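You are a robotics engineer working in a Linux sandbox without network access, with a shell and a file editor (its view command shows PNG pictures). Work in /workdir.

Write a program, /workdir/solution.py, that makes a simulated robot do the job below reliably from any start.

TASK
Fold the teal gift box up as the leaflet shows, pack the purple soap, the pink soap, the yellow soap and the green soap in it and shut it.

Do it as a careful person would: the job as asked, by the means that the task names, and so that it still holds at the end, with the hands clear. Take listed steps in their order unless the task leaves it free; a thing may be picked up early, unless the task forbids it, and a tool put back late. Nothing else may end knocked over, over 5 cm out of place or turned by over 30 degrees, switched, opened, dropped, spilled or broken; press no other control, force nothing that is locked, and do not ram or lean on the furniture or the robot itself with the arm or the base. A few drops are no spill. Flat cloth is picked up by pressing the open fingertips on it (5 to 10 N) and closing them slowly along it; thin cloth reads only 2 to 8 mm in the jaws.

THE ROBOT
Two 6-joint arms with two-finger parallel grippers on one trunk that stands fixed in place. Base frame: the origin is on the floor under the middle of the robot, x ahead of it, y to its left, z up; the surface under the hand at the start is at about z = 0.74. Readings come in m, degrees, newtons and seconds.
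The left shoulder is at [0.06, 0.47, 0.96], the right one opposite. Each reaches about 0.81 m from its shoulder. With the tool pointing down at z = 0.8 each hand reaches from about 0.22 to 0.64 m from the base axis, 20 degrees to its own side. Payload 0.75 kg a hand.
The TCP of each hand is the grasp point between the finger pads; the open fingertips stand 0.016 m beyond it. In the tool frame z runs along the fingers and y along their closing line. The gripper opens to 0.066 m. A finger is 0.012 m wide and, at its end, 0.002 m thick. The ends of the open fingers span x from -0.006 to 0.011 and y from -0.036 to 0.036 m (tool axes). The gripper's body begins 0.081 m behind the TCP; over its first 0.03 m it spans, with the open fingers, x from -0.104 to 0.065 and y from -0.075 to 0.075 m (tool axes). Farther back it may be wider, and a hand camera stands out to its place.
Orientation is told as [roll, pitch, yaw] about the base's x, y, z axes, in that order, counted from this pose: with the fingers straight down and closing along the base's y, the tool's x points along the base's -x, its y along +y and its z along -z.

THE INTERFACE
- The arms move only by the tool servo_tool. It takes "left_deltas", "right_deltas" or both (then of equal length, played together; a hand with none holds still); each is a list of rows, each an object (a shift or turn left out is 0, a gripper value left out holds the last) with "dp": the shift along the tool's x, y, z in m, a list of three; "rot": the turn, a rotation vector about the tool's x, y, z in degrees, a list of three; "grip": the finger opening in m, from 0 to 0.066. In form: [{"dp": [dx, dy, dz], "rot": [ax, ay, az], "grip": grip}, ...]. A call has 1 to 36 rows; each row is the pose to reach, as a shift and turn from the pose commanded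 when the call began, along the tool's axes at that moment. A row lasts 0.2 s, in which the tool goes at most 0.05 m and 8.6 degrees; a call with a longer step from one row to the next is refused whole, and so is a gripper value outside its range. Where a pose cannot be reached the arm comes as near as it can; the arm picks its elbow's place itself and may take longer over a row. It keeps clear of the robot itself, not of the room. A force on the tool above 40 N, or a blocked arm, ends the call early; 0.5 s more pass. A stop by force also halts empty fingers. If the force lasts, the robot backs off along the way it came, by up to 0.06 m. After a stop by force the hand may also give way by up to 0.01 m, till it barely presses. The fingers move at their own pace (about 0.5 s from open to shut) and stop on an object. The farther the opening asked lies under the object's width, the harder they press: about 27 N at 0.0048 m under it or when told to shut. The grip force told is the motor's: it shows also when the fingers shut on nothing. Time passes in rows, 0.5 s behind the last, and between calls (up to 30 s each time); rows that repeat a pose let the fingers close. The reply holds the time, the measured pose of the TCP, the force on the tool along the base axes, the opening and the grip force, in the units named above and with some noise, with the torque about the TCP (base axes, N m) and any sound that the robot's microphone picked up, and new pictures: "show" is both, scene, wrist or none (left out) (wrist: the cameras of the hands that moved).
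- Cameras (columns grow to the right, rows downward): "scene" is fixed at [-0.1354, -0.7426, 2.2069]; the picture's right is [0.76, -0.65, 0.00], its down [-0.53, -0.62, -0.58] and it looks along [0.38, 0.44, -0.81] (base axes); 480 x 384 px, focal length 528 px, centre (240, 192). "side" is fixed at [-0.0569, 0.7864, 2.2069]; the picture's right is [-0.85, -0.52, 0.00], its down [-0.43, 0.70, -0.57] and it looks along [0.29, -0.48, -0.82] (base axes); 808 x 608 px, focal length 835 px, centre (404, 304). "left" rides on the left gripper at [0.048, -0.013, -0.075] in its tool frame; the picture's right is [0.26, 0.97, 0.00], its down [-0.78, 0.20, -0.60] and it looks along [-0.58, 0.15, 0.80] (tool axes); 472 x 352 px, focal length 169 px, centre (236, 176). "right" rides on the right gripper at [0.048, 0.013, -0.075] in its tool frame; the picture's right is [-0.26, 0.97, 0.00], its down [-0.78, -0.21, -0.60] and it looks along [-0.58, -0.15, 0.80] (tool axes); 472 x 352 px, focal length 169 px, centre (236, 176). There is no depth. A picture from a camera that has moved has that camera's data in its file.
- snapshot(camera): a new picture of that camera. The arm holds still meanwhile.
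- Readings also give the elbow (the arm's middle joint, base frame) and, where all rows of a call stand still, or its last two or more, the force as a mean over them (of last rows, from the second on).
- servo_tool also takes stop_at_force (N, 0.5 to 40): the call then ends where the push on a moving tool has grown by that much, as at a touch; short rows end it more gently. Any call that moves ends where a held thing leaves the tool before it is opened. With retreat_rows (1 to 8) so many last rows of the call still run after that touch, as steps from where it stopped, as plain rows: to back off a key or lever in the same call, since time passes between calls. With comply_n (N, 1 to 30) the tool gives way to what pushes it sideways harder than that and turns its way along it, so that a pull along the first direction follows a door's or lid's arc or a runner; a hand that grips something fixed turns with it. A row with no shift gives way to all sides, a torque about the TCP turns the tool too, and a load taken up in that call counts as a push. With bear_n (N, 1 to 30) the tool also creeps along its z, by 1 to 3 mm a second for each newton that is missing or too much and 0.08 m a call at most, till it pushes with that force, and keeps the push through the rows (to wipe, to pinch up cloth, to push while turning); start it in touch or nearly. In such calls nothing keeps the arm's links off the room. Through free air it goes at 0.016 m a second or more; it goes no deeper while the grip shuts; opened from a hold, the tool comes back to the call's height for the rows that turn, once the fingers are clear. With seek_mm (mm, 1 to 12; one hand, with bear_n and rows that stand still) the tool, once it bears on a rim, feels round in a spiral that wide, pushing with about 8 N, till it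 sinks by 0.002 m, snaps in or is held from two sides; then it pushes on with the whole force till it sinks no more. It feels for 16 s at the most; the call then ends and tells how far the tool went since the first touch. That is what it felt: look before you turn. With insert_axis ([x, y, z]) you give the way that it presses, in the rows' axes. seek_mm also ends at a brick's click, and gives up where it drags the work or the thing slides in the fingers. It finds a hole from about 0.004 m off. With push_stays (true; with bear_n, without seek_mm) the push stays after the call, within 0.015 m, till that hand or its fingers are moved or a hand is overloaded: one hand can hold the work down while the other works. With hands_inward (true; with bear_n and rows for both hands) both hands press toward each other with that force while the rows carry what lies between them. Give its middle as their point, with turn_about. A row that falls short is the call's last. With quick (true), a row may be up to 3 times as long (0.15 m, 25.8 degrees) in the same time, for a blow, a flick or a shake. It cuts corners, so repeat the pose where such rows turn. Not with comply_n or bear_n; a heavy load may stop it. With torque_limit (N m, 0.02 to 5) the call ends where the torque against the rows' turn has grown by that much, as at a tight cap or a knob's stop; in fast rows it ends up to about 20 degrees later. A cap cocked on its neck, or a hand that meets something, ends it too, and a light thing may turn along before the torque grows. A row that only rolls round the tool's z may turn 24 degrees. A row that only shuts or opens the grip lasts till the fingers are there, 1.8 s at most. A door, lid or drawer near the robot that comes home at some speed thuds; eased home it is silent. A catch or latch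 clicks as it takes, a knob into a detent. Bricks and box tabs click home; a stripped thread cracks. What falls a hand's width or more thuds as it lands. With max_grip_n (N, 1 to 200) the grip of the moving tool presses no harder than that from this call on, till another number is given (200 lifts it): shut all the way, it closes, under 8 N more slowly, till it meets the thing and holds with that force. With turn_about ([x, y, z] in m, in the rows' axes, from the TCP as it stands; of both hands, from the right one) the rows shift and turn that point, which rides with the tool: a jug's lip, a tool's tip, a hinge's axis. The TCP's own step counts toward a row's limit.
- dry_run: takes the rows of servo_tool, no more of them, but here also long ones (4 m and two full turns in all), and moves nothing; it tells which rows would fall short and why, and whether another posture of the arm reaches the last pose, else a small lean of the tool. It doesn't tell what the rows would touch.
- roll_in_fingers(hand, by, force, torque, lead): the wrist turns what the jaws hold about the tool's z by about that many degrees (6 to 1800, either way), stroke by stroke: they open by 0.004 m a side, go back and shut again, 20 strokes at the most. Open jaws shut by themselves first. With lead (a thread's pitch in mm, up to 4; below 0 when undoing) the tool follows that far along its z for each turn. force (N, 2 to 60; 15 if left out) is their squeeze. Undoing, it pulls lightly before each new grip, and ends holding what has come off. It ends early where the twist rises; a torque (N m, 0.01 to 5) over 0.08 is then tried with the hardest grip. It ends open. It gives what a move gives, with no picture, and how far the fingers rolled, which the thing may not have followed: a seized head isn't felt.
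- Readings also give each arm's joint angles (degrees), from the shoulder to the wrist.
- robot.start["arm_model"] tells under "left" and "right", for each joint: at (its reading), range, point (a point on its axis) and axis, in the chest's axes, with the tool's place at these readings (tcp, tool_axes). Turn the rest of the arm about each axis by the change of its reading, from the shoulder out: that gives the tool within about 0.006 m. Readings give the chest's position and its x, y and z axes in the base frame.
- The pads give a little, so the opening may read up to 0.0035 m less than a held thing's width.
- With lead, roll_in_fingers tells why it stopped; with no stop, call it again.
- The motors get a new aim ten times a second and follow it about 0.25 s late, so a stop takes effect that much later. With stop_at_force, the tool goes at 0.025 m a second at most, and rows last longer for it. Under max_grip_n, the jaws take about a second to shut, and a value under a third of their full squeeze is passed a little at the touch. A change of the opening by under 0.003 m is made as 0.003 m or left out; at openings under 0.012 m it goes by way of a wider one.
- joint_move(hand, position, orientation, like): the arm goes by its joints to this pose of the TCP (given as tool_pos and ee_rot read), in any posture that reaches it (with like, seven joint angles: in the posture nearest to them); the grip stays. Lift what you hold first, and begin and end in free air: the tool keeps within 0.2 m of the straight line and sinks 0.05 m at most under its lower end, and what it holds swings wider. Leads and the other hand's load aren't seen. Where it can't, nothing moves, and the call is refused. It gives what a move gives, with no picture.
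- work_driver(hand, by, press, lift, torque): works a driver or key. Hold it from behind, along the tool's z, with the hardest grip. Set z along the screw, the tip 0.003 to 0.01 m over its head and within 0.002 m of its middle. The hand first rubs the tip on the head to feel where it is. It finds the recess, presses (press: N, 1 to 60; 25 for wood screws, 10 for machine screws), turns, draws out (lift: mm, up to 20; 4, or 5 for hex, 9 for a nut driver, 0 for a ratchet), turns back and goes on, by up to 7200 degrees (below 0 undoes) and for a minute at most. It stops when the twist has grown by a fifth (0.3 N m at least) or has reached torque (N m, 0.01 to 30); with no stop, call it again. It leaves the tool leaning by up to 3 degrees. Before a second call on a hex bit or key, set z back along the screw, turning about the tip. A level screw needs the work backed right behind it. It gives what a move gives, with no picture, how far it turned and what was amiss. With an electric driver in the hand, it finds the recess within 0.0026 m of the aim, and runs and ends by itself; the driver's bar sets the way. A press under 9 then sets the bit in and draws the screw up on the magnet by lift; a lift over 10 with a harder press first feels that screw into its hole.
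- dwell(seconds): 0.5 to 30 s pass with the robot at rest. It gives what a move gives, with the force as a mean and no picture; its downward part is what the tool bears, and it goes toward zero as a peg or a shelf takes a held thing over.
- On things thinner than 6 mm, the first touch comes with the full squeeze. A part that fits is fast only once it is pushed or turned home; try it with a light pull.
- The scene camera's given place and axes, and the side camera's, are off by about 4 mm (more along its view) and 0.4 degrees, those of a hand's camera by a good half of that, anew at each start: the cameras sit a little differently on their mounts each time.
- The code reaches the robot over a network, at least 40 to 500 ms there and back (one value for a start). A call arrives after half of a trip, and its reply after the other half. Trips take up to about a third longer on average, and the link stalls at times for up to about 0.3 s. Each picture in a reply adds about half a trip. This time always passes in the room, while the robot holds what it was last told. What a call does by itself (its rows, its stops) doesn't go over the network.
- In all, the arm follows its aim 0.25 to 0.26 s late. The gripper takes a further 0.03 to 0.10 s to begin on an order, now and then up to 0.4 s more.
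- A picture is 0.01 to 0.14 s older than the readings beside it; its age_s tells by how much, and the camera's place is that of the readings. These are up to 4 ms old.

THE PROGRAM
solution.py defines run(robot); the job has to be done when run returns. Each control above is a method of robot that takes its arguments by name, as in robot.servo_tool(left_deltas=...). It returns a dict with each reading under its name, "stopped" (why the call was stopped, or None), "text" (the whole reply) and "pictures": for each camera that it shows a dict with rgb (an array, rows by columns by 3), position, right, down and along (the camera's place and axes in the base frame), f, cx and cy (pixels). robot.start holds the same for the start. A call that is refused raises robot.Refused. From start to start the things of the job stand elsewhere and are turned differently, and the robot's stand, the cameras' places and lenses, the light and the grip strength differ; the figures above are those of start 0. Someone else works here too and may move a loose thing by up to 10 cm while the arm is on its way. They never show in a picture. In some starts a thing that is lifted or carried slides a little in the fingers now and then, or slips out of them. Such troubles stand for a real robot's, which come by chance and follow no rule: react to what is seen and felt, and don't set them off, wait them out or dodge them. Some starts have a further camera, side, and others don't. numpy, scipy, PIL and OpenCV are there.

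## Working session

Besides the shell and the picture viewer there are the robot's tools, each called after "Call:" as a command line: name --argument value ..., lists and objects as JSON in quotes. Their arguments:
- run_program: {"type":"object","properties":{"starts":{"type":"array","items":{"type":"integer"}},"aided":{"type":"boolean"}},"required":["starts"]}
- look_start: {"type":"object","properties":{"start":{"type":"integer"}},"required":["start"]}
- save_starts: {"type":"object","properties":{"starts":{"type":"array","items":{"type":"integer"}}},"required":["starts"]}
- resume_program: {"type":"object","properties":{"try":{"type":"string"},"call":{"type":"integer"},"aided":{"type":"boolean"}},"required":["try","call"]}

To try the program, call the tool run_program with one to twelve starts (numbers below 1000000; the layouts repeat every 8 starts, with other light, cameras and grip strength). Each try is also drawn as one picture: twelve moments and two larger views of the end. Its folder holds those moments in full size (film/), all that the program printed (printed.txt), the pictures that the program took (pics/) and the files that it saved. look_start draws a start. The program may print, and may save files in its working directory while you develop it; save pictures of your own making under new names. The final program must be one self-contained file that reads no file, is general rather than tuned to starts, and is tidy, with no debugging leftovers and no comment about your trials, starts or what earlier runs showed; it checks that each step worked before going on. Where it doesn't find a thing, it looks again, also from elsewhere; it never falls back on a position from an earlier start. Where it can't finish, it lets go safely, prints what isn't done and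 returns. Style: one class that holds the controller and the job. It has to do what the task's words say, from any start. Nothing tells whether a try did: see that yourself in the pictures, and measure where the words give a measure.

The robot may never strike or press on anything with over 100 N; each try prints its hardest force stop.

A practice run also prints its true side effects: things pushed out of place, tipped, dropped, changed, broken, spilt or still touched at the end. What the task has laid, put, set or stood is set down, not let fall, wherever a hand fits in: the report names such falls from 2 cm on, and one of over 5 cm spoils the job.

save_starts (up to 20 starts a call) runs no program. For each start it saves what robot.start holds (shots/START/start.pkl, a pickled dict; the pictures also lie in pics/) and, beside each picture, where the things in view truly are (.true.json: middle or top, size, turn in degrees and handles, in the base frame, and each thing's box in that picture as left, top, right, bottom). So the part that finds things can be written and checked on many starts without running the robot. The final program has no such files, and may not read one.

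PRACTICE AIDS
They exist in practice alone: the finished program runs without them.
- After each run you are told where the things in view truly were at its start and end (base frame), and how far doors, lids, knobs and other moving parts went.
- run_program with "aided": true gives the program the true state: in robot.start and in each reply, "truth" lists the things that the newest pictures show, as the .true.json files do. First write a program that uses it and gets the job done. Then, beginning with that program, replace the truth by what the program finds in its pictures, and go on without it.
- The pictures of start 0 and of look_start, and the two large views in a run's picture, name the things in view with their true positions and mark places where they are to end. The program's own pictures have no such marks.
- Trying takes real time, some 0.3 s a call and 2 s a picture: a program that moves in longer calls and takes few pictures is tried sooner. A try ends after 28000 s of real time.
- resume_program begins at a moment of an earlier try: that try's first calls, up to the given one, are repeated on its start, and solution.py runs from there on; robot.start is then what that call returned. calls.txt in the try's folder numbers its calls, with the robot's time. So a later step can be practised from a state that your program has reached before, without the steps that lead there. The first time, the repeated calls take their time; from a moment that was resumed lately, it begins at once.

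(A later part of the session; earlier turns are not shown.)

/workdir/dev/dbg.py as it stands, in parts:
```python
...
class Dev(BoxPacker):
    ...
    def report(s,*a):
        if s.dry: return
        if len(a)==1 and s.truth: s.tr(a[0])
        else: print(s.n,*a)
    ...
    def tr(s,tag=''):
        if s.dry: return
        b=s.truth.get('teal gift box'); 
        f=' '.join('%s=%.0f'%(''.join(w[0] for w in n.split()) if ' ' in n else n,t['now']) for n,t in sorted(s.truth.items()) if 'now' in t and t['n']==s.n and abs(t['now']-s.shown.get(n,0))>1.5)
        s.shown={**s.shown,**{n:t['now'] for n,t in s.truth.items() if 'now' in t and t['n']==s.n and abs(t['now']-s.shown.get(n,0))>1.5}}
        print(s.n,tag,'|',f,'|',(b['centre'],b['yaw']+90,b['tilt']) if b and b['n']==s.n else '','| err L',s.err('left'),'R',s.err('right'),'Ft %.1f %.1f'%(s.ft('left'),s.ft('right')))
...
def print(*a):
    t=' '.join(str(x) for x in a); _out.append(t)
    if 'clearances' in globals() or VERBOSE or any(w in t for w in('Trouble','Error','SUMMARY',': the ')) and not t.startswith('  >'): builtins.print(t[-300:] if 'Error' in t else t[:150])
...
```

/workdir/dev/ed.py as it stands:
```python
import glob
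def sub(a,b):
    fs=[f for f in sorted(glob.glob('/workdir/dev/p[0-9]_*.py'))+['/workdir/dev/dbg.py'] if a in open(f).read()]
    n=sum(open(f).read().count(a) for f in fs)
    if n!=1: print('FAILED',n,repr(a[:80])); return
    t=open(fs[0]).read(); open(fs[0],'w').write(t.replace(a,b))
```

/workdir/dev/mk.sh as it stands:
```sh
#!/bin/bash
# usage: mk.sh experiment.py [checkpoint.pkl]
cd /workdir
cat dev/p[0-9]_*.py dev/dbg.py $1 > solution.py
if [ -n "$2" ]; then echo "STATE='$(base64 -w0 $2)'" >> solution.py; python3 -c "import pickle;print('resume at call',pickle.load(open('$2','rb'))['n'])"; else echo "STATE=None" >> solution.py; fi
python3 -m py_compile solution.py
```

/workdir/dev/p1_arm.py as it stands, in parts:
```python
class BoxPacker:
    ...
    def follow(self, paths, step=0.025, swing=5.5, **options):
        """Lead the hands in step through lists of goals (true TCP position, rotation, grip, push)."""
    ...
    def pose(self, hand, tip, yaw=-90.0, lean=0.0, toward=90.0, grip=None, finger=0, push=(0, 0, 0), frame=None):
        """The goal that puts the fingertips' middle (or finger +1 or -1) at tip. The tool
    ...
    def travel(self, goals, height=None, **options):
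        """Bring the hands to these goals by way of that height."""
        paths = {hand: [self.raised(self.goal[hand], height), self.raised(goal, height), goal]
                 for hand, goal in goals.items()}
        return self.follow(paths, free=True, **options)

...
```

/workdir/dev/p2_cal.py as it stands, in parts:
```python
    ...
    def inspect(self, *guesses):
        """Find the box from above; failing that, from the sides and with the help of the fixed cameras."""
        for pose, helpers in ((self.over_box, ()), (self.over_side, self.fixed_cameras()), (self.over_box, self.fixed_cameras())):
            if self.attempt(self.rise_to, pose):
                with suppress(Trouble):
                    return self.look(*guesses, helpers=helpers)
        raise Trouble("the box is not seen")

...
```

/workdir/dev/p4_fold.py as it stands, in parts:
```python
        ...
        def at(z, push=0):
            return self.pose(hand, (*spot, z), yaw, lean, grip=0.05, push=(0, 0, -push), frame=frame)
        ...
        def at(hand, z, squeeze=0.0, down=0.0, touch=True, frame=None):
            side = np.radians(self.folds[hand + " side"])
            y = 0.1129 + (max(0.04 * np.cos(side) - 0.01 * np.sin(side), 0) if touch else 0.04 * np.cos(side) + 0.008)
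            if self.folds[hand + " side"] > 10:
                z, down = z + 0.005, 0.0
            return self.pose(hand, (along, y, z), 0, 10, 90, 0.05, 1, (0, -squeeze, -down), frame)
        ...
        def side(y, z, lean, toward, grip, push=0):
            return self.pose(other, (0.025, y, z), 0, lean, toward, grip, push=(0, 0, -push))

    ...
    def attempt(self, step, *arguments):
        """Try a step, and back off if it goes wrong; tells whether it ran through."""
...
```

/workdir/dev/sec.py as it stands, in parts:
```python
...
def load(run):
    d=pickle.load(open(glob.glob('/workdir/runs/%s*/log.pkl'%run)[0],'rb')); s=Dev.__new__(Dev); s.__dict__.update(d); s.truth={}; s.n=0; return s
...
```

```bash
cd /workdir; ls runs | tail -12; grep -n -A14 "ck 4" runs/067_start1/out.txt | cut -c1-200; grep -n -A22 "ck 4" runs/067_start5/out.txt | cut -c1-200; cat dev/lg.py; cat dev/sec.py | head -40
```

```text
065_start1
065_start2
065_start5
065_start6
065_start7
066_start0
067_start1
067_start2
067_start5
067_start6
067_start7
067_start8
61:== ck 4 call 175 t 461.3
62-178 app:shift_box a0.93 n248 mv [ 2 -2  0] err [ 1.  -1.9  0.1] 
63-185 ins:shift_box a0.97 n507 mv [-3  4 -1] err [-0.7  0.  -0. ] 
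64-188 app:roll_front a0.98 n329 mv [1 0 0] err [ 0.5 -0.4  0.3] 
65-195 roll | front=92 inner=27 lfe=102 ls=83 rfe=114 rs=88 top=60 | ([0.4, -0.002, 0.741], -3.0, 0) | err L [ 0 -3  5] R [ 8 -1  4] Ft 2.2 -0.7
66-196 roll | inner=35 ls=84 rfe=110 top=62 | ([0.4, -0.002, 0.741], -3.0, 0) | err L [ 1 -4 14] R [ 9 -1  4] Ft 1.9 -0.7
67-197 roll | front=88 inner=50 lfe=90 ls=90 rfe=90 top=97 | ([0.4, -0.002, 0.741], -3.0, 0) | err L [ 8  4 -1] R [ 8 -1  4] Ft -0.5 -0.6
68-198 roll | inner=61 | ([0.399, -0.001, 0.741], -3.0, 0) | err L [11  5  1] R [8 0 4] Ft -0.7 -0.6
69-199 roll | inner=63 | ([0.399, -0.001, 0.741], -3.0, 0) | err L [14  5  3] R [8 0 4] Ft -0.8 -0.6
70-lock front: the left hand holds 19.8 mm
71-206 ins:fold a0.96 n549 mv [ 9 12 -2] err [ 0.3  0.5 -0.1] front=48~1(49.5) top=49~3(49.1) inner=14~3(33.4)
72-209 app:roll_front a0.98 n422 mv [ 1 -1  0] err [ 1.  -0.4  0.2] 
73-  > 213 stopped in row 9 (right hand): the force on the tool passed its limit at 41 N (the readings are from after the stop); the commanded pose is now the measured one
74-lock front: the arm was stopped: stopped in row 9 (right hand): the force on the tool passed its limit at 41 N (the readings are from after the stop); the commanded pose is now the measured one
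75-219 ins:fold a0.97 n728 mv [1 5 0] err [-0.6  0.4 -0.3] front=47~1(49.4) top=66~2(49.1) inner=15~3(33.4)
59:== ck 4 call 162 t 430.6
60-165 app:shift_box a0.94 n259 mv [2 0 0] err [1.  0.3 0.2] 
61-172 ins:shift_box a0.98 n539 mv [-3  2  0] err [-0.4  0.1  0.2] 
62-175 app:roll_front a0.97 n370 mv [1 1 0] err [0.6 0.7 0.3] 
63-182 roll | front=92 inner=52 lfe=99 ls=79 rfe=117 rs=88 top=40 | ([0.398, 0.009, 0.741], -1.0, 0) | err L [-1 -3  5] R [7 1 4] Ft 2.4 -0.4
64-183 roll | front=89 inner=85 lfe=92 ls=81 rfe=90 top=34 | ([0.398, 0.009, 0.741], -1.0, 0) | err L [9 2 1] R [6 1 4] Ft 0.2 -0.4
65-  > 184 stopped in row 5 (left hand): the held thing left the tool; the commanded pose is now the measured one
66-  > 185 stopped in row 1 (left hand): the held thing left the tool; the commanded pose is now the measured one
67-  > 186 stopped in row 1 (left hand): the held thing left the tool; the commanded pose is now the measured one
68-187 roll | inner=108 lfe=89 ls=84 | ([0.397, 0.009, 0.741], -1.0, 0) | err L [8 3 0] R [7 1 4] Ft -0.2 -0.3
69-  > 188 stopped in row 4 (left hand): the held thing left the tool; the commanded pose is now the measured one
70-  > 189 stopped in row 1 (left hand): the held thing left the tool; the commanded pose is now the measured one
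71-190 roll | inner=123 ls=86 top=39 | ([0.397, 0.009, 0.741], -1.0, 0) | err L [ 8  5 -3] R [7 2 4] Ft -0.6 -0.3
72-  > 191 stopped in row 3 (left hand): the held thing left the tool; the commanded pose is now the measured one
73-192 roll | top=50 | ([0.396, 0.009, 0.741], 0.0, 0) | err L [ 7  6 -3] R [7 2 4] Ft -0.4 -0.3
74-193 squeezed | front=91 top=58 | ([0.396, 0.009, 0.741], 0.0, 0) | err L [ 5  6 -4] R [7 2 4] Ft -0.2 -0.3
75-199 app:press_top a0.93 n221 mv [ 6 -1  0] err [-0.3 -1.8  0.3] 
76-201 press 10.0 [-3.2, -7.1, 25.5] [-0.0515  0.0715  0.0478]
77-202 press 14.436104372344984 [-5.8, -5.9, 27.9] [-0.0512  0.0715  0.0474]
78-203 press 17.165503006651335 [-0.4, -2.5, 30.7] [-0.0503  0.0712  0.0464]
79-  > 204 heard: click, click
80-204 pressed | inner=101 ls=89 top=80 | ([0.396, 0.009, 0.741], 0.0, 0) | err L [ 5  6 -5] R [ 1 -1  4] Ft -0.3 0.3
81-205 released | inner=98 | ([0.396, 0.009, 0.741], 0.0, 0) | err L [ 1  3 -5] R [ 1 -1  4] Ft -0.2 0.3
# lg.py run n1,n2,.. : tip (box frame, mirrored), finger +1, force for logged calls
import sys; a=sys.argv; sys.argv=['x']; __name__='lg'; exec(open('/workdir/dev/sec.py').read())
s=load(a[1]); hs=a[3].split(',') if len(a)>3 else HANDS
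ns=[int(x) for x in a[2].split(',')] if ',' in a[2] or '-' not in a[2] else range(int(a[2].split('-')[0]),int(a[2].split('-')[1])+1)
for n in ns:
    at(s,n); l=[l for l in s.log if l['n']==n][0]
    if 'left_tool_pos' not in l['r']: continue
    if 'offset' in l: s.offset=l['offset']
    print(n,*['%s mid%s f1%s w%.1f F%s'%(h[0],(s.tip(h)*1000).round().astype(int),(s.tip(h,1)*1000).round().astype(int),1000*s.width(h),np.round(s.reading[h+'_contact_force']).astype(int)) for h in hs],s.box.round(3))
# side section (box x-z plane) of card and hands at logged calls: sec.py run n1,n2,.. [y0 y1]
import sys,glob,pickle
src=''.join(open(f).read() for f in sorted(glob.glob('/workdir/dev/p[0-9]_*.py')))+open('/workdir/dev/dbg.py').read(); exec(src); exec(open('/workdir/dev/geo.py').read())
from PIL import Image,ImageDraw
def load(run):
    d=pickle.load(open(glob.glob('/workdir/runs/%s*/log.pkl'%run)[0],'rb')); s=Dev.__new__(Dev); s.__dict__.update(d); s.truth={}; s.n=0; return s
def at(s,n):
    s.truth={}
    for l in s.log:
        if l['n']>n: break
        s.n=l['n']; s.note(l['r']); last=l
        if 'left_tool_pos' in l['r']: s.reading=l['r']
    s.offset=last.get('offset',s.offset)
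    s.folds={**last['folds'],**{k:t['now'] for k,t in s.truth.items() if 'now' in t and k in PANELS}}
    for k,t in s.truth.items():
        if 'now' in t and k not in PANELS: pass
    s.box=s.tbox()+(s.tdelta if s.tdelta is not None else 0)
if __name__=='__main__':
    s=load(sys.argv[1]); ns=[int(a) for a in sys.argv[2].split(',')]; ax=int(sys.argv[3]) if len(sys.argv)>3 else 0
    c0=float(sys.argv[4]) if len(sys.argv)>4 else 0; K=int(sys.argv[5]) if len(sys.argv)>5 else 2400
    W=Image.new('RGB',(500*min(3,len(ns)),420*((len(ns)+2)//3)),'white'); D=ImageDraw.Draw(W)
    for i,n in enumerate(ns):
        at(s,n); A,o=s.box_frame(); ox,oy=500*(i%3)+250,420*(i//3)+400
        def px(P): return [(ox+(p[ax]-c0)*K,oy-p[2]*K) for p in P]
        for h,col in zip(HANDS,('red','blue')):
            F,B,_=hand_pts(s,h,s.read_joints(h)+s.offset[h],s.reading[h+'_gripper_width'])
            for x,y in px((np.vstack([F,B])-o)@A):
                if abs(x-ox)<248 and oy-400<y: D.point((x,y),col)
        for k,(R,t) in panel_poses(s.folds).items():
            P=np.c_[np.array(PANELS[k][3]),np.full(len(PANELS[k][3]),CARD/2)]@R.T+t; q=[(min(max(x,ox-249),ox+249),max(y,oy-400)) for x,y in px(P)]; D.line(q+q[:1],'teal',1)
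        D.text((ox-240,oy-395),str(n),'black')
    W.save('/tmp/v.png')
```

```bash
cd /workdir/dev; python3 - <<'E'
from ed import sub
sub('''        def at(x, z, grip, back, ahead=0.0, down=0.0):
            return self.pose(hand, (x, 0.045, z), -90, np.hypot(back, 18), np.degrees(np.arctan2(18, -back)), grip, 1,
                             (ahead, 0, -down))''','''        def at(x, z, grip, back, ahead=0.0, down=0.0):
            return self.pose(hand, (x, 0.053, z), -90, np.hypot(back, 18), np.degrees(np.arctan2(18, -back)), grip, 1,
                             (ahead, 0, -down))''')
sub('''        self.travel({hand: at(-0.145, 0.045, 0, 0)}, 0.09)
        self.follow({hand: [at(*goal) for goal in (
            (-0.11, 0.055, 0, 8, 0.5), (-0.064, 0.074, 0.03, 12, 0.8), (-0.044, 0.072, 0.06, 15, 1.8, 0.5),
            (-0.031, 0.062, 0.06, 22, 1.2, 1.5), (-0.024, 0.052, 0.042, 28, 1.5, 3))]}, step=0.004, swing=3)
        for goal in ((-0.021, 0.043, 0.043, 22, 2, 5), (-0.023, 0.031, 0.038, 12, 1.5, 7), (-0.031, 0.02, 0.029, 6, 1, 9),
                     (-0.04, 0.014, 0.02, 2, 1, 9), (-0.047, 0.012, 0.013, 0, 1, 8)):
            self.follow({hand: [at(*goal)]}, step=0.003, swing=3)
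            self.report("roll")
''','''        self.travel({hand: at(-0.145, 0.045, 0, 0)}, 0.09)
        for goal in ((-0.118, 0.055, 0, 8, 0.5), (-0.092, 0.074, 0.01, 10, 0.6), (-0.064, 0.081, 0.03, 12, 0.8),
                     (-0.043, 0.078, 0.06, 15, 1.5, 0.5), (-0.03, 0.067, 0.06, 22, 1.2, 1.5), (-0.0235, 0.052, 0.043, 28, 1, 2.5),
                     (-0.0243, 0.0394, 0.038, 15, 1, 3), (-0.0293, 0.0286, 0.032, 5, 1, 3), (-0.036, 0.023, 0.025, 0, 1, 2),
                     (-0.044, 0.021, 0.017, 0, 1, 1)):
            self.follow({hand: [at(*goal)]}, step=0.003, swing=3)
            self.report("roll")
''')
E
cd ..; sed -i 's/Ft %.1f %.1f'"'"'%(s.ft('"'"'left'"'"'),s.ft('"'"'right'"'"')))/Ft %.1f %.1f'"'"'%(s.ft('"'"'left'"'"'),s.ft('"'"'right'"'"')))/' dev/dbg.py
cat > dev/lock1.py <<'E'
def main(s):
    s.attempt(s.lock_front,'left'); s.inspect({"front": 90, "top": 90, "inner": 90}); s.tr('end')
E
dev/mk.sh dev/lock1.py runs/067_start1/ck_4.pkl; for k in 2 6 7; do python3 -c "import pickle;print($k,pickle.load(open('runs/067_start$k/ck_4.pkl','rb'))['n'])"; done
```

```text
resume at call 175
2 162
6 151
7 176
```

Call:
resume_program --try "067_start1" --call 175 --aided true

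```text
start 1: the program ran to its end; ended at 544 s after 37 calls; force stops 0; side effects: none; picture: runs/068_start1/film.png
truly, at the start (base frame, m): teal gift box middle [0.38, 0.002, 0.741], turned -94.0 degrees; purple soap middle [0.305, 0.281, 0.749], turned -85.0 degrees; teal gift box inside top [0.382, 0.001, 0.743], turned -94.0 degrees; pink soap middle [0.574, 0.206, 0.749], turned -94.0 degrees; yellow soap middle [0.306, -0.218, 0.749], turned -99.0 degrees; green soap middle [0.549, -0.213, 0.749], turned -49.0 degrees; teal gift box right side middle [0.371, -0.13, 0.741], turned to 0.0 degrees (shut 90.0, open 0.0); teal gift box right front ear middle [0.29, -0.124, 0.741], turned to 0.0 degrees (shut 90.0, open 0.0); teal gift box right back ear middle [0.45, -0.136, 0.741], turned to 0.0 degrees (shut 90.0, open 0.0); teal gift box front wall middle [0.301, 0.007, 0.741], turned to -0.0 degrees (shut 90.0, open 0.0); teal gift box wall top middle [0.277, 0.009, 0.741], turned to -0.0 degrees (shut 90.0, open 0.0); teal gift box inner wall middle [0.254, 0.011, 0.741], turned to -0.0 degrees (shut 90.0, open 0.0); teal gift box back wall middle [0.46, -0.004, 0.741], turned to -0.0 degrees (shut 90.0, open 0.0); teal gift box right lid wing middle [0.528, -0.131, 0.741], turned to 0.0 degrees (shut 90.0, open 0.0); teal gift box left front ear middle [0.309, 0.139, 0.741], turned to 0.0 degrees (shut 90.0, open 0.0); teal gift box left side middle [0.39, 0.133, 0.741], turned to 0.0 degrees (shut 90.0, open 0.0)
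truly, at the end (base frame, m): teal gift box middle [0.397, 0.004, 0.742], turned -93.0 degrees; purple soap middle [0.305, 0.281, 0.749], turned -85.0 degrees; teal gift box inside top [0.399, 0.004, 0.743], turned -93.0 degrees; pink soap middle [0.561, 0.241, 0.749], turned -91.0 degrees; yellow soap middle [0.393, -0.253, 0.749], turned -92.0 degrees; green soap middle [0.549, -0.255, 0.749], turned -91.0 degrees; teal gift box right side middle [0.391, -0.111, 0.762], turned to 78.7 degrees (shut 90.0, open 0.0); teal gift box left side middle [0.403, 0.12, 0.762], turned to 77.6 degrees (shut 90.0, open 0.0); teal gift box left front ear middle [0.344, 0.098, 0.767], turned to 84.1 degrees (shut 90.0, open 0.0); teal gift box right front ear middle [0.333, -0.083, 0.767], turned to 82.8 degrees (shut 90.0, open 0.0); teal gift box right back ear middle [0.45, -0.092, 0.766], turned to 85.2 degrees (shut 90.0, open 0.0); teal gift box left back ear middle [0.46, 0.094, 0.766], turned to 84.9 degrees (shut 90.0, open 0.0); teal gift box inner wall middle [0.33, 0.007, 0.793], turned to 43.9 degrees (shut 90.0, open 0.0); teal gift box wall top middle [0.314, 0.008, 0.778], turned to 45.7 degrees (shut 90.0, open 0.0); teal gift box front wall middle [0.326, 0.008, 0.758], turned to 52.7 degrees (shut 90.0, open 0.0); teal gift box right lid wing middle [0.547, -0.126, 0.742], turned to 0.6 degrees (shut 90.0, open 0.0)
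truly, parts that move: teal gift box right side turns from 90 (shut) to 0 (open) degrees: 0 at the start, 0 to 132.5 on the way, 78.7 at the end; teal gift box right front ear turns from 90 (shut) to 0 (open) degrees: 0 at the start, 0 to 139.7 on the way, 82.8 at the end; teal gift box right back ear turns from 90 (shut) to 0 (open) degrees: 0 at the start, -0.4 to 144 on the way, 85.2 at the end; teal gift box front wall turns from 90 (shut) to 0 (open) degrees: -0 at the start, -4.4 to 91.7 on the way, 52.7 at the end; teal gift box wall top turns from 90 (shut) to 0 (open) degrees: -0 at the start, -0 to 84.2 on the way, 45.7 at the end; teal gift box inner wall turns from 90 (shut) to 0 (open) degrees: -0 at the start, -0 to 82.3 on the way, 43.9 at the end; teal gift box back wall turns from 90 (shut) to 0 (open) degrees: -0 at the start, -0.2 to 0.2 on the way, 0.1 at the end; teal gift box right lid wing turns from 90 (shut) to 0 (open) degrees: 0 at the start, 0 to 0.6 on the way, 0.6 at the end
lock front: the left hand holds 13.0 mm
SUMMARY done 3 calls 212 back=0 front=53 inner=44 lbe=85 lfe=84 ls=78 lw=0 lid=0 rbe=85 rfe=83 rs=79 rw=1 top=46 tuck=0
```

```bash
cd /workdir; cut -c1-170 runs/068_start1/out.txt; python3 dev/lg.py 068_start1 193-205 left
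```

```text
178 app:shift_box a0.93 n253 mv [ 2 -2  0] err [ 1.1 -2.   0.2] 
185 ins:shift_box a0.98 n498 mv [-2  5 -1] err [-1.  -0.  -0.1] 
188 app:roll_front a0.98 n322 mv [1 0 0] err [ 0.1 -0.3  0.2] 
194 roll | front=45 lfe=84 rfe=85 rs=88 | ([0.391, 0.002, 0.741], -2.0, 0) | err L [-6  1  1] R [3 2 5] Ft 1.2 0.2
195 roll | front=64 inner=2 rfe=87 | ([0.395, 0.0, 0.741], -2.0, 0) | err L [-1 -1  2] R [5 1 4] Ft 1.2 -0.2
196 roll | front=80 inner=4 lfe=87 top=5 | ([0.395, 0.0, 0.741], -2.0, 0) | err L [-1 -2  1] R [5 1 4] Ft 1.2 -0.2
197 roll | front=91 inner=7 lfe=92 rfe=90 top=9 | ([0.397, 0.001, 0.741], -3.0, 0) | err L [1 0 2] R [6 2 4] Ft 0.6 -0.2
198 roll | inner=13 lfe=96 rfe=105 top=28 | ([0.397, 0.001, 0.741], -3.0, 0) | err L [ 3 -1  4] R [6 2 4] Ft 0.5 -0.2
199 roll | inner=28 lfe=99 rfe=111 top=42 | ([0.397, 0.001, 0.741], -3.0, 0) | err L [ 1 -2  5] R [6 2 4] Ft 0.7 -0.2
200 roll | inner=38 ls=82 top=56 | ([0.397, 0.001, 0.741], -3.0, 0) | err L [ 4 -3  7] R [6 2 4] Ft 0.8 -0.2
201 roll | inner=62 lfe=95 ls=85 rfe=95 top=60 | ([0.397, 0.001, 0.741], -3.0, 0) | err L [ 6 -3  7] R [6 2 4] Ft 0.5 -0.2
  > 202 stopped in row 3 (left hand): the held thing left the tool; the commanded pose is now the measured one
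203 roll | front=87 inner=65 lfe=90 ls=87 rfe=89 top=72 | ([0.398, 0.002, 0.741], -3.0, 0) | err L [ 8 -4  8] R [6 2 5] Ft 0.5 -0.2
  > 204 stopped in row 3 (left hand): the held thing left the tool; the commanded pose is now the measured one
205 roll | inner=74 ls=88 top=84 | ([0.398, 0.002, 0.741], -3.0, 0) | err L [ 8 -4  8] R [6 2 5] Ft -0.1 -0.3
lock front: the left hand holds 13.0 mm
212 ins:main a0.96 n689 mv [ 6  4 -1] err [-0.2  0.  -0.2] front=48~2(52.7) top=62~3(45.7) inner=100~9(43.9)
212 end | front=53 inner=44 lfe=84 ls=78 rfe=83 rs=79 top=46 | ([0.397, 0.004, 0.742], -3.0, 0) | err L [-3  3 -4] R [ -3  -3 -20] Ft 0.5 0.5
SUMMARY done 3 calls 212 back=0 front=53 inner=44 lbe=85 lfe=84 ls=78 lw=0 lid=0 rbe=85 rfe=83 rs=79 rw=1 top=46 tuck=0
193 l mid[-143   52   46] f1[-143   52   46] w0.0 F[ 1 -1  6] [ 0.382  0.006  0.741 -0.471]
194 l mid[-124   53   55] f1[-124   53   55] w0.0 F[-2 -1  3] [ 0.383  0.006  0.741 -0.471]
195 l mid[-102   50   75] f1[-97  50  76] w9.9 F[ 0 -3 -4] [ 0.387  0.005  0.741 -1.285]
196 l mid[-84  49  78] f1[-70  50  81] w29.5 F[-6  8  4] [ 0.388  0.005  0.741 -1.285]
197 l mid[-78  48  72] f1[-50  50  79] w59.2 F[-2  0  7] [ 0.39   0.006  0.741 -2.297]
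198 l mid[-62  47  60] f1[-35  49  71] w59.5 F[-2 -2  9] [ 0.39   0.006  0.741 -2.297]
199 l mid[-49  46  47] f1[-30  48  57] w43.1 F[-3  0 11] [ 0.39   0.006  0.741 -2.297]
200 l mid[-45  47  41] f1[-27  48  46] w37.5 F[-8 10 11] [ 0.39   0.006  0.741 -2.297]
201 l mid[-46  46  33] f1[-30  47  35] w31.9 F[-6  5 10] [ 0.39   0.006  0.741 -2.297]
202 l mid[-48  46  31] f1[-35  46  31] w24.8 F[ 4 -4  1] [ 0.39   0.006  0.741 -2.297]
203 l mid[-48  46  31] f1[-36  46  31] w24.8 F[-1  2  7] [ 0.39   0.006  0.741 -2.297]
204 l mid[-52  46  29] f1[-44  46  29] w15.8 F[ 3 -4  1] [ 0.39   0.006  0.741 -2.097]
205 l mid[-52  46  29] f1[-44  46  29] w15.8 F[  9 -11   3] [ 0.39   0.006  0.741 -2.097]
```

```bash
cd /workdir/dev; python3 - <<'E'
from ed import sub
sub('''        def side(y, z, lean, toward, grip, push=0):
            return self.pose(other, (0.025, y, z), 0, lean, toward, grip, push=(0, 0, -push))
''','''        def side(y, z, out, grip, push=0):
            return self.pose(other, (0.025, y, z), 0, np.hypot(out, 10), np.degrees(np.arctan2(out, 10)), grip, push=(0, 0, -push))
''')
sub('''side(0.116, 0.008, 9, 0, 0.042)''','''side(0.116, 0.008, 0, 0.042)''')
sub('''side(0.112, 0.007, 10, 8, 0.012)''','''side(0.112, 0.007, 1.5, 0.012)''')
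sub('''side(0.112, 0.004, 10, 8, 0, 15)''','''side(0.112, 0.005, 1.5, 0, 12)''')
sub('''        for goal in ((-0.118, 0.055, 0, 8, 0.5), (-0.092, 0.074, 0.01, 10, 0.6), (-0.064, 0.081, 0.03, 12, 0.8),
                     (-0.043, 0.078, 0.06, 15, 1.5, 0.5), (-0.03, 0.067, 0.06, 22, 1.2, 1.5), (-0.0235, 0.052, 0.043, 28, 1, 2.5),
                     (-0.0243, 0.0394, 0.038, 15, 1, 3), (-0.0293, 0.0286, 0.032, 5, 1, 3), (-0.036, 0.023, 0.025, 0, 1, 2),
                     (-0.044, 0.021, 0.017, 0, 1, 1)):
            self.follow({hand: [at(*goal)]}, step=0.003, swing=3)
            self.report("roll")
''','''        self.follow({hand: [at(*goal) for goal in (
            (-0.118, 0.055, 0, 8, 0.5), (-0.092, 0.074, 0.01, 10, 0.6), (-0.064, 0.081, 0.03, 12, 0.8),
            (-0.043, 0.078, 0.06, 15, 1.5, 0.5), (-0.03, 0.067, 0.06, 22, 1.2, 1.5), (-0.022, 0.054, 0.045, 28, 1, 2))]},
            step=0.004, swing=3)
        self.report("roll")
        for out, *goal in ((12, -0.022, 0.052, 0.045, 28, 1, 2), (12, -0.021, 0.04, 0.042, 18, 1.2, 4), (12, -0.025, 0.028, 0.037, 8, 1, 5),
                           (10, -0.033, 0.019, 0.028, 3, 1, 5), (4, -0.041, 0.015, 0.02, 0, 1, 5), (1.5, -0.047, 0.013, 0.013, 0, 1, 5)):
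            self.follow({hand: [at(*goal)], other: [side(0.112, 0.005, out, 0, 12)]}, step=0.003, swing=3)
            self.report("roll")
''')
E
cd ..; dev/mk.sh dev/lock1.py runs/067_start1/ck_4.pkl
```

```text
resume at call 175
```

Call:
resume_program --try "067_start1" --call 175 --aided true

```text
start 1: the program ran to its end; ended at 584 s after 47 calls; force stops 0; side effects: none; picture: runs/069_start1/film.png
truly, at the start (base frame, m): teal gift box middle [0.38, 0.002, 0.741], turned -94.0 degrees; purple soap middle [0.305, 0.281, 0.749], turned -85.0 degrees; teal gift box inside top [0.382, 0.001, 0.743], turned -94.0 degrees; pink soap middle [0.574, 0.206, 0.749], turned -94.0 degrees; yellow soap middle [0.306, -0.218, 0.749], turned -99.0 degrees; green soap middle [0.549, -0.213, 0.749], turned -49.0 degrees; teal gift box right side middle [0.371, -0.13, 0.741], turned to 0.0 degrees (shut 90.0, open 0.0); teal gift box right front ear middle [0.29, -0.124, 0.741], turned to 0.0 degrees (shut 90.0, open 0.0); teal gift box right back ear middle [0.45, -0.136, 0.741], turned to 0.0 degrees (shut 90.0, open 0.0); teal gift box front wall middle [0.301, 0.007, 0.741], turned to -0.0 degrees (shut 90.0, open 0.0); teal gift box wall top middle [0.277, 0.009, 0.741], turned to -0.0 degrees (shut 90.0, open 0.0); teal gift box inner wall middle [0.254, 0.011, 0.741], turned to -0.0 degrees (shut 90.0, open 0.0); teal gift box back wall middle [0.46, -0.004, 0.741], turned to -0.0 degrees (shut 90.0, open 0.0); teal gift box right lid wing middle [0.528, -0.131, 0.741], turned to 0.0 degrees (shut 90.0, open 0.0); teal gift box left front ear middle [0.309, 0.139, 0.741], turned to 0.0 degrees (shut 90.0, open 0.0); teal gift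 box left side middle [0.39, 0.133, 0.741], turned to 0.0 degrees (shut 90.0, open 0.0)
truly, at the end (base frame, m): teal gift box middle [0.394, 0.0, 0.742], turned -92.0 degrees; purple soap middle [0.305, 0.281, 0.749], turned -85.0 degrees; teal gift box inside top [0.395, 0.0, 0.743], turned -92.0 degrees; pink soap middle [0.561, 0.241, 0.749], turned -91.0 degrees; yellow soap middle [0.393, -0.253, 0.749], turned -92.0 degrees; green soap middle [0.549, -0.255, 0.749], turned -91.0 degrees; teal gift box left side middle [0.397, 0.111, 0.762], turned to 89.7 degrees (shut 90.0, open 0.0); teal gift box right side middle [0.39, -0.112, 0.762], turned to 89.7 degrees (shut 90.0, open 0.0); teal gift box left front ear middle [0.34, 0.088, 0.762], turned to 89.5 degrees (shut 90.0, open 0.0); teal gift box left back ear middle [0.454, 0.086, 0.762], turned to 84.8 degrees (shut 90.0, open 0.0); teal gift box right back ear middle [0.448, -0.09, 0.762], turned to 85.2 degrees (shut 90.0, open 0.0); teal gift box wall top middle [0.337, 0.002, 0.782], turned to 92.3 degrees (shut 90.0, open 0.0); teal gift box inner wall middle [0.341, 0.002, 0.762], turned to 86.7 degrees (shut 90.0, open 0.0); teal gift box front wall middle [0.334, 0.002, 0.762], turned to 89.3 degrees (shut 90.0, open 0.0); teal gift box right lid wing middle [0.546, -0.127, 0.742], turned to 0.6 degrees (shut 90.0, open 0.0); teal gift box left lid wing middle [0.554, 0.116, 0.742], turned to 0.5 degrees (shut 90.0, open 0.0)
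truly, parts that move: teal gift box right side turns from 90 (shut) to 0 (open) degrees: 0 at the start, 0 to 89.7 on the way, 89.7 at the end; teal gift box right front ear turns from 90 (shut) to 0 (open) degrees: 0 at the start, 0 to 109.3 on the way, 90 at the end; teal gift box right back ear turns from 90 (shut) to 0 (open) degrees: 0 at the start, 0 to 85.3 on the way, 85.2 at the end; teal gift box front wall turns from 90 (shut) to 0 (open) degrees: -0 at the start, -0 to 92.3 on the way, 89.3 at the end; teal gift box wall top turns from 90 (shut) to 0 (open) degrees: -0 at the start, -0 to 94 on the way, 92.3 at the end; teal gift box inner wall turns from 90 (shut) to 0 (open) degrees: -0 at the start, -0 to 122.1 on the way, 86.7 at the end; teal gift box back wall turns from 90 (shut) to 0 (open) degrees: -0 at the start, -0 to -0 on the way, -0 at the end; teal gift box right lid wing turns from 90 (shut) to 0 (open) degrees: 0 at the start, 0 to 0.6 on the way, 0.6 at the end
SUMMARY done 3 calls 222 back=-0 front=89 inner=87 lbe=85 lfe=90 ls=90 lw=0 lid=0 rbe=85 rfe=90 rs=90 rw=1 top=92 tuck=0
```

```bash
cd /workdir; cut -c1-170 runs/069_start1/out.txt
```

```text
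178 app:shift_box a0.92 n252 mv [ 2 -2  0] err [ 0.8 -2.1  0.1] 
185 ins:shift_box a0.97 n504 mv [-3  5 -1] err [-1.3  0.2 -0.1] 
188 app:roll_front a0.98 n324 mv [1 0 0] err [-0.   0.1  0.2] 
194 roll | front=92 inner=26 lfe=99 rfe=109 rs=88 top=42 | ([0.394, -0.002, 0.741], -3.0, 0) | err L [ 1 -2  5] R [ 2 -1  1] Ft 0.7 -0.3
195 roll | rfe=101 rs=79 top=44 | ([0.394, -0.002, 0.741], -3.0, 0) | err L [ 2 -2  6] R [ 2 -1  1] Ft 0.6 0.1
196 roll | inner=59 ls=79 rfe=98 top=36 | ([0.394, -0.002, 0.741], -3.0, 0) | err L [ 1 -2  6] R [ 2 -2  1] Ft 1.4 0.0
197 roll | inner=86 lfe=94 rfe=94 top=27 | ([0.394, -0.002, 0.741], -3.0, 0) | err L [ 5 -4 10] R [ 2 -1  1] Ft 0.7 0.0
198 roll | inner=99 ls=82 rs=82 | ([0.394, -0.002, 0.741], -3.0, 0) | err L [ 8 -5 12] R [ 2 -1  1] Ft 0.4 -0.3
199 roll | front=89 inner=108 lfe=89 ls=84 rfe=89 rs=84 top=34 | ([0.394, -0.002, 0.741], -3.0, 0) | err L [ 9 -5 13] R [ 2 -2  1] Ft 0.5 -0.6
200 roll | inner=114 top=41 | ([0.394, -0.002, 0.741], -3.0, 0) | err L [ 8 -5 12] R [ 2 -2  1] Ft 0.1 -0.7
201 squeezed | front=91 inner=122 ls=87 rs=87 top=57 | ([0.394, -0.002, 0.741], -3.0, 0) | err L [ 5 -5  9] R [ 2 -1  1] Ft 0.7 -0.6
207 app:press_top a0.92 n224 mv [ 6 -6  0] err [ 1.8 -4.4  0.8] 
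  > 209 heard: click, click
209 press 10.0 [-1.2, -3.1, 24.4] [-0.0501  0.0723  0.0463]
210 press 15.862224621489002 [1.4, -1.2, 30.1] [-0.0499  0.0722  0.0458]
211 pressed | inner=89 ls=89 rs=89 top=92 | ([0.394, -0.001, 0.742], -2.0, 0) | err L [ 5 -4  4] R [ 2 -2  3] Ft 0.6 0.1
212 released |  | ([0.394, -0.001, 0.741], -2.0, 0) | err L [ 0  0 -3] R [ 2 -2  3] Ft -0.0 0.1
215 app:press_top a0.89 n405 mv [-3  7 -1] err [-0.9  1.7 -0.8] 
217 press 10.0 [-1.9, 4.8, 23.1] [-0.0517  0.0723  0.0443]
218 press 16.53113160170556 [-1.3, 4.9, 30.7] [-0.0516  0.0722  0.044 ]
219 pressed | inner=87 top=94 | ([0.394, 0.0, 0.741], -2.0, 0) | err L [0 2 2] R [ 2 -2  3] Ft 0.3 0.1
222 ins:main a0.96 n668 mv [ 1 -1  0] err [ 0.6  0.8 -0.4] front=88~1(89.3) top=110~6(92.3) inner=83~7(86.7)
222 end | top=92 | ([0.394, 0.0, 0.742], -2.0, 0) | err L [ 1 -1  0] R [-1  0  1] Ft 0.2 0.3
SUMMARY done 3 calls 222 back=-0 front=89 inner=87 lbe=85 lfe=90 ls=90 lw=0 lid=0 rbe=85 rfe=90 rs=90 rw=1 top=92 tuck=0
```

```bash
cd /workdir; python3 dev/lg.py 069_start1 189-202; dev/mk.sh dev/lock1.py runs/067_start2/ck_4.pkl
```

```text
189 l mid[ -5 162 170] f1[ 28 162 169] w65.7 F[ 6 -5 -4] r mid[ 25 114   8] f1[ 26 135   8] w41.8 F[3 3 4] [ 0.382  0.004  0.741 -0.471]
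190 l mid[ -5 162 170] f1[ 28 162 170] w65.7 F[ 6 -5 -3] r mid[ 25 111   7] f1[ 25 117   7] w11.8 F[10  8 -1] [ 0.382  0.004  0.741 -0.471]
191 l mid[ -3 162 170] f1[ 30 162 170] w65.7 F[ 7 -4 -4] r mid[ 25 111   6] f1[ 25 112   6] w1.9 F[9 8 0] [0.381 0.004 0.741 0.037]
192 l mid[ -3 162 170] f1[ 30 162 170] w65.7 F[ 5 -4 -2] r mid[ 25 111   6] f1[ 25 112   6] w1.9 F[-8 -8 19] [0.381 0.004 0.741 0.037]
193 l mid[-144   54   46] f1[-144   54   46] w0.0 F[ 1 -2  5] r mid[ 25 111   6] f1[ 25 112   6] w1.9 F[-8 -6 20] [0.381 0.004 0.741 0.037]
194 l mid[-46  50  48] f1[-26  52  59] w45.0 F[-2  0 10] r mid[ 25 111   6] f1[ 25 112   6] w1.9 F[-4 -3 20] [ 0.386  0.003  0.741 -1.485]
195 l mid[-45  50  47] f1[-25  52  57] w45.3 F[-1  0 10] r mid[ 25 112   6] f1[ 25 113   6] w1.9 F[10  8  8] [ 0.386  0.003  0.741 -1.485]
196 l mid[-44  50  39] f1[-24  52  46] w42.2 F[-10  13  16] r mid[ 26 112   6] f1[ 26 113   5] w1.9 F[8 7 8] [ 0.386  0.003  0.741 -1.591]
197 l mid[-43  49  35] f1[-26  49  37] w36.3 F[-7  7 16] r mid[ 25 112   6] f1[ 25 112   5] w1.9 F[9 7 8] [ 0.386  0.003  0.741 -1.591]
198 l mid[-43  49  30] f1[-29  49  31] w29.1 F[-6  9 19] r mid[ 26 111   6] f1[ 26 112   5] w1.9 F[-10  -8  17] [ 0.386  0.003  0.741 -1.591]
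199 l mid[-47  48  27] f1[-36  48  28] w22.9 F[-6 10 20] r mid[ 26 112   5] f1[ 26 113   5] w2.2 F[-10 -10  17] [ 0.386  0.003  0.741 -1.591]
200 l mid[-50  48  25] f1[-41  48  25] w17.0 F[ 1  0 22] r mid[ 25 111   5] f1[ 25 113   5] w2.2 F[-10 -11  18] [ 0.386  0.003  0.741 -1.591]
201 l mid[-54  48  21] f1[-50  48  21] w8.1 F[ 2 -3 18] r mid[ 25 111   5] f1[ 25 112   5] w1.9 F[-10 -10  17] [ 0.386  0.003  0.741 -1.485]
202 l mid[-54  48  21] f1[-50  48  21] w8.1 F[ 2 -1 19] r mid[ 25 111   5] f1[ 25 112   5] w1.9 F[-12 -12   3] [ 0.386  0.003  0.741 -1.485]
resume at call 162
```

Call:
resume_program --try "067_start2" --call 162 --aided true

```text
start 2: the program ran to its end; ended at 454 s after 32 calls; force stops 0; side effects: none; picture: runs/070_start2/film.png
truly, at the start (base frame, m): teal gift box middle [0.395, 0.04, 0.741], turned -89.0 degrees; purple soap middle [0.426, 0.257, 0.749], turned -124.0 degrees; teal gift box inside top [0.397, 0.04, 0.743], turned -89.0 degrees; pink soap middle [0.587, 0.273, 0.749], turned -65.0 degrees; yellow soap middle [0.304, -0.189, 0.749], turned -130.0 degrees; green soap middle [0.476, -0.22, 0.749], turned -68.0 degrees; teal gift box left side middle [0.392, 0.172, 0.741], turned to 0.0 degrees (shut 90.0, open 0.0); teal gift box left front ear middle [0.311, 0.17, 0.741], turned to 0.0 degrees (shut 90.0, open 0.0); teal gift box left back ear middle [0.471, 0.173, 0.741], turned to 0.0 degrees (shut 90.0, open 0.0); teal gift box right front ear middle [0.317, -0.094, 0.741], turned to 0.0 degrees (shut 90.0, open 0.0); teal gift box right side middle [0.399, -0.093, 0.741], turned to 0.0 degrees (shut 90.0, open 0.0); teal gift box front wall middle [0.316, 0.038, 0.741], turned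 to -0.0 degrees (shut 90.0, open 0.0); teal gift box wall top middle [0.292, 0.037, 0.741], turned to -0.0 degrees (shut 90.0, open 0.0); teal gift box left lid wing middle [0.549, 0.165, 0.741], turned to 0.0 degrees (shut 90.0, open 0.0); teal gift box inner wall middle [0.268, 0.037, 0.741], turned to -0.0 degrees (shut 90.0, open 0.0); teal gift box back wall middle [0.475, 0.041, 0.741], turned to -0.0 degrees (shut 90.0, open 0.0)
truly, at the end (base frame, m): teal gift box middle [0.396, 0.01, 0.742], turned -92.0 degrees; purple soap middle [0.426, 0.257, 0.749], turned -124.0 degrees; teal gift box inside top [0.398, 0.01, 0.743], turned -92.0 degrees; pink soap middle [0.587, 0.273, 0.749], turned -65.0 degrees; yellow soap middle [0.312, -0.25, 0.749], turned -90.0 degrees; green soap middle [0.475, -0.248, 0.749], turned -90.0 degrees; teal gift box left side middle [0.4, 0.126, 0.762], turned to 77.1 degrees (shut 90.0, open 0.0); teal gift box left front ear middle [0.341, 0.103, 0.767], turned to 84.1 degrees (shut 90.0, open 0.0); teal gift box right side middle [0.393, -0.105, 0.762], turned to 79.7 degrees (shut 90.0, open 0.0); teal gift box right front ear middle [0.336, -0.078, 0.766], turned to 84.7 degrees (shut 90.0, open 0.0); teal gift box left back ear middle [0.457, 0.102, 0.767], turned to 84.4 degrees (shut 90.0, open 0.0); teal gift box right back ear middle [0.451, -0.084, 0.766], turned to 85.2 degrees (shut 90.0, open 0.0); teal gift box inner wall middle [0.325, 0.012, 0.794], turned to 64.3 degrees (shut 90.0, open 0.0); teal gift box wall top middle [0.311, 0.013, 0.777], turned to 20.1 degrees (shut 90.0, open 0.0); teal gift box front wall middle [0.325, 0.012, 0.758], turned to 52.5 degrees (shut 90.0, open 0.0); teal gift box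 right lid wing middle [0.549, -0.117, 0.742], turned to 0.6 degrees (shut 90.0, open 0.0)
truly, parts that move: teal gift box left side turns from 90 (shut) to 0 (open) degrees: 0 at the start, 0 to 129.9 on the way, 77.1 at the end; teal gift box left front ear turns from 90 (shut) to 0 (open) degrees: 0 at the start, 0 to 142.1 on the way, 84.1 at the end; teal gift box left back ear turns from 90 (shut) to 0 (open) degrees: 0 at the start, 0 to 142.9 on the way, 84.4 at the end; teal gift box right front ear turns from 90 (shut) to 0 (open) degrees: 0 at the start, 0 to 143.1 on the way, 84.7 at the end; teal gift box right side turns from 90 (shut) to 0 (open) degrees: 0 at the start, 0 to 134.1 on the way, 79.7 at the end; teal gift box front wall turns from 90 (shut) to 0 (open) degrees: -0 at the start, -3.1 to 92.4 on the way, 52.5 at the end; teal gift box wall top turns from 90 (shut) to 0 (open) degrees: -0 at the start, -2.9 to 40.9 on the way, 20.1 at the end; teal gift box left lid wing turns from 90 (shut) to 0 (open) degrees: 0 at the start, 0 to 0.5 on the way, 0.5 at the end
lock front: the left hand holds 14.2 mm
SUMMARY done 3 calls 194 back=0 front=52 inner=64 lbe=84 lfe=84 ls=77 lw=0 lid=0 rbe=85 rfe=85 rs=80 rw=1 top=20
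```

```bash
cd /workdir; cut -c1-150 runs/070_start2/out.txt; dev/mk.sh dev/lock1.py runs/067_start6/ck_4.pkl
```

```text
165 app:shift_box a0.92 n251 mv [ 2 -1  0] err [ 1.3 -1.   0.3] 
172 ins:shift_box a0.98 n563 mv [-5  4  0] err [-0.4  0.3  0.3] 
175 app:roll_front a0.97 n371 mv [1 0 0] err [0.9 0.2 0.4] 
181 roll | front=92 inner=27 lfe=99 rfe=112 rs=88 top=40 | ([0.396, 0.003, 0.741], -3.0, 0) | err L [ 1 -3  5] R [ 4 -2  1] Ft 0.9 -0.6
182 roll | rfe=102 rs=79 | ([0.396, 0.003, 0.741], -3.0, 0) | err L [ 2 -3  5] R [ 4 -2  1] Ft 0.8 -0.1
183 roll | inner=57 ls=79 rfe=100 top=36 | ([0.396, 0.003, 0.741], -3.0, 0) | err L [ 2 -4  9] R [ 4 -3  1] Ft 1.4 -0.2
184 roll | inner=73 lfe=96 rfe=98 top=31 | ([0.396, 0.003, 0.741], -3.0, 0) | err L [ 6 -4 17] R [ 4 -3  0] Ft 0.8 -0.3
185 roll | inner=93 lfe=93 ls=81 rfe=93 rs=81 top=28 | ([0.396, 0.003, 0.741], -3.0, 0) | err L [12 -6 19] R [ 4 -3  1] Ft 0.1 -0.8
186 roll | inner=103 lfe=91 rfe=91 | ([0.396, 0.003, 0.741], -3.0, 0) | err L [14 -6 20] R [ 5 -3  0] Ft -0.3 -1.0
187 roll | front=89 inner=112 lfe=89 ls=84 rfe=89 rs=84 top=32 | ([0.396, 0.003, 0.741], -3.0, 0) | err L [14 -6 20] R [ 4 -3  0] Ft -0.4 -0.9
lock front: the left hand holds 14.2 mm
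194 ins:main a0.95 n714 mv [ 9  5 -2] err [ 1.1  0.4 -0.4] front=37~2(52.5) top=68~3(20.1) inner=117~5(64.3)
194 end | front=52 inner=64 lfe=84 ls=77 rfe=85 rs=80 top=20 | ([0.396, 0.01, 0.742], -2.0, 0) | err L [ -9   7 -23] R [ -4   1 -13] Ft 0.9 1.1
SUMMARY done 3 calls 194 back=0 front=52 inner=64 lbe=84 lfe=84 ls=77 lw=0 lid=0 rbe=85 rfe=85 rs=80 rw=1 top=20
resume at call 151
```

Call:
resume_program --try "067_start6" --call 151 --aided true

```text
start 6: the program ran to its end; ended at 525 s after 50 calls; force stops 0; side effects: none; picture: runs/071_start6/film.png
truly, at the start (base frame, m): teal gift box middle [0.401, 0.014, 0.741], turned -93.0 degrees; purple soap middle [0.382, 0.235, 0.749], turned -72.0 degrees; teal gift box inside top [0.403, 0.014, 0.743], turned -93.0 degrees; pink soap middle [0.556, 0.276, 0.749], turned -66.0 degrees; yellow soap middle [0.467, -0.233, 0.749], turned -88.0 degrees; green soap middle [0.616, -0.274, 0.749], turned -95.0 degrees; teal gift box left side middle [0.409, 0.146, 0.741], turned to 0.0 degrees (shut 90.0, open 0.0); teal gift box left front ear middle [0.327, 0.15, 0.741], turned to 0.0 degrees (shut 90.0, open 0.0); teal gift box left back ear middle [0.487, 0.141, 0.741], turned to 0.0 degrees (shut 90.0, open 0.0); teal gift box front wall middle [0.322, 0.018, 0.741], turned to -0.0 degrees (shut 90.0, open 0.0); teal gift box wall top middle [0.298, 0.019, 0.741], turned to -0.0 degrees (shut 90.0, open 0.0); teal gift box back wall middle [0.481, 0.009, 0.741], turned to -0.0 degrees (shut 90.0, open 0.0); teal gift box inner wall middle [0.274, 0.021, 0.741], turned to -0.0 degrees (shut 90.0, open 0.0); teal gift box left lid wing middle [0.564, 0.127, 0.741], turned to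 0.0 degrees (shut 90.0, open 0.0); teal gift box right front ear middle [0.313, -0.114, 0.741], turned to 0.0 degrees (shut 90.0, open 0.0); teal gift box right side middle [0.394, -0.118, 0.741], turned to 0.0 degrees (shut 90.0, open 0.0)
truly, at the end (base frame, m): teal gift box middle [0.393, 0.006, 0.742], turned -90.0 degrees; purple soap middle [0.374, 0.252, 0.749], turned -89.0 degrees; teal gift box inside top [0.395, 0.006, 0.743], turned -90.0 degrees; pink soap middle [0.556, 0.276, 0.749], turned -66.0 degrees; yellow soap middle [0.467, -0.233, 0.749], turned -88.0 degrees; green soap middle [0.616, -0.274, 0.749], turned -95.0 degrees; teal gift box right side middle [0.393, -0.106, 0.762], turned to 89.7 degrees (shut 90.0, open 0.0); teal gift box left side middle [0.394, 0.118, 0.762], turned to 89.7 degrees (shut 90.0, open 0.0); teal gift box left front ear middle [0.338, 0.092, 0.762], turned to 89.5 degrees (shut 90.0, open 0.0); teal gift box right back ear middle [0.45, -0.083, 0.762], turned to 85.6 degrees (shut 90.0, open 0.0); teal gift box left back ear middle [0.452, 0.094, 0.762], turned to 84.9 degrees (shut 90.0, open 0.0); teal gift box wall top middle [0.337, 0.006, 0.782], turned to 92.7 degrees (shut 90.0, open 0.0); teal gift box inner wall middle [0.341, 0.006, 0.762], turned to 86.2 degrees (shut 90.0, open 0.0); teal gift box front wall middle [0.334, 0.006, 0.762], turned to 89.3 degrees (shut 90.0, open 0.0); teal gift box right lid wing middle [0.55, -0.117, 0.742], turned to 0.4 degrees (shut 90.0, open 0.0); teal gift box left lid wing middle [0.551, 0.127, 0.742], turned to 0.6 degrees (shut 90.0, open 0.0)
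truly, parts that move: teal gift box left side turns from 90 (shut) to 0 (open) degrees: 0 at the start, -0.1 to 130.8 on the way, 89.7 at the end; teal gift box left front ear turns from 90 (shut) to 0 (open) degrees: 0 at the start, 0 to 144.1 on the way, 89.5 at the end; teal gift box left back ear turns from 90 (shut) to 0 (open) degrees: 0 at the start, 0 to 143.4 on the way, 84.9 at the end; teal gift box front wall turns from 90 (shut) to 0 (open) degrees: -0 at the start, -3.4 to 92.4 on the way, 89.3 at the end; teal gift box wall top turns from 90 (shut) to 0 (open) degrees: -0 at the start, -0.4 to 94.4 on the way, 92.7 at the end; teal gift box back wall turns from 90 (shut) to 0 (open) degrees: -0 at the start, -0.4 to 0.5 on the way, 0 at the end; teal gift box inner wall turns from 90 (shut) to 0 (open) degrees: -0 at the start, -0.4 to 122.7 on the way, 86.2 at the end; teal gift box left lid wing turns from 90 (shut) to 0 (open) degrees: 0 at the start, 0 to 0.6 on the way, 0.6 at the end
SUMMARY done 3 calls 201 back=0 front=89 inner=86 lbe=85 lfe=90 ls=90 lw=1 lid=-0 rbe=86 rfe=90 rs=90 rw=0 top=93
```

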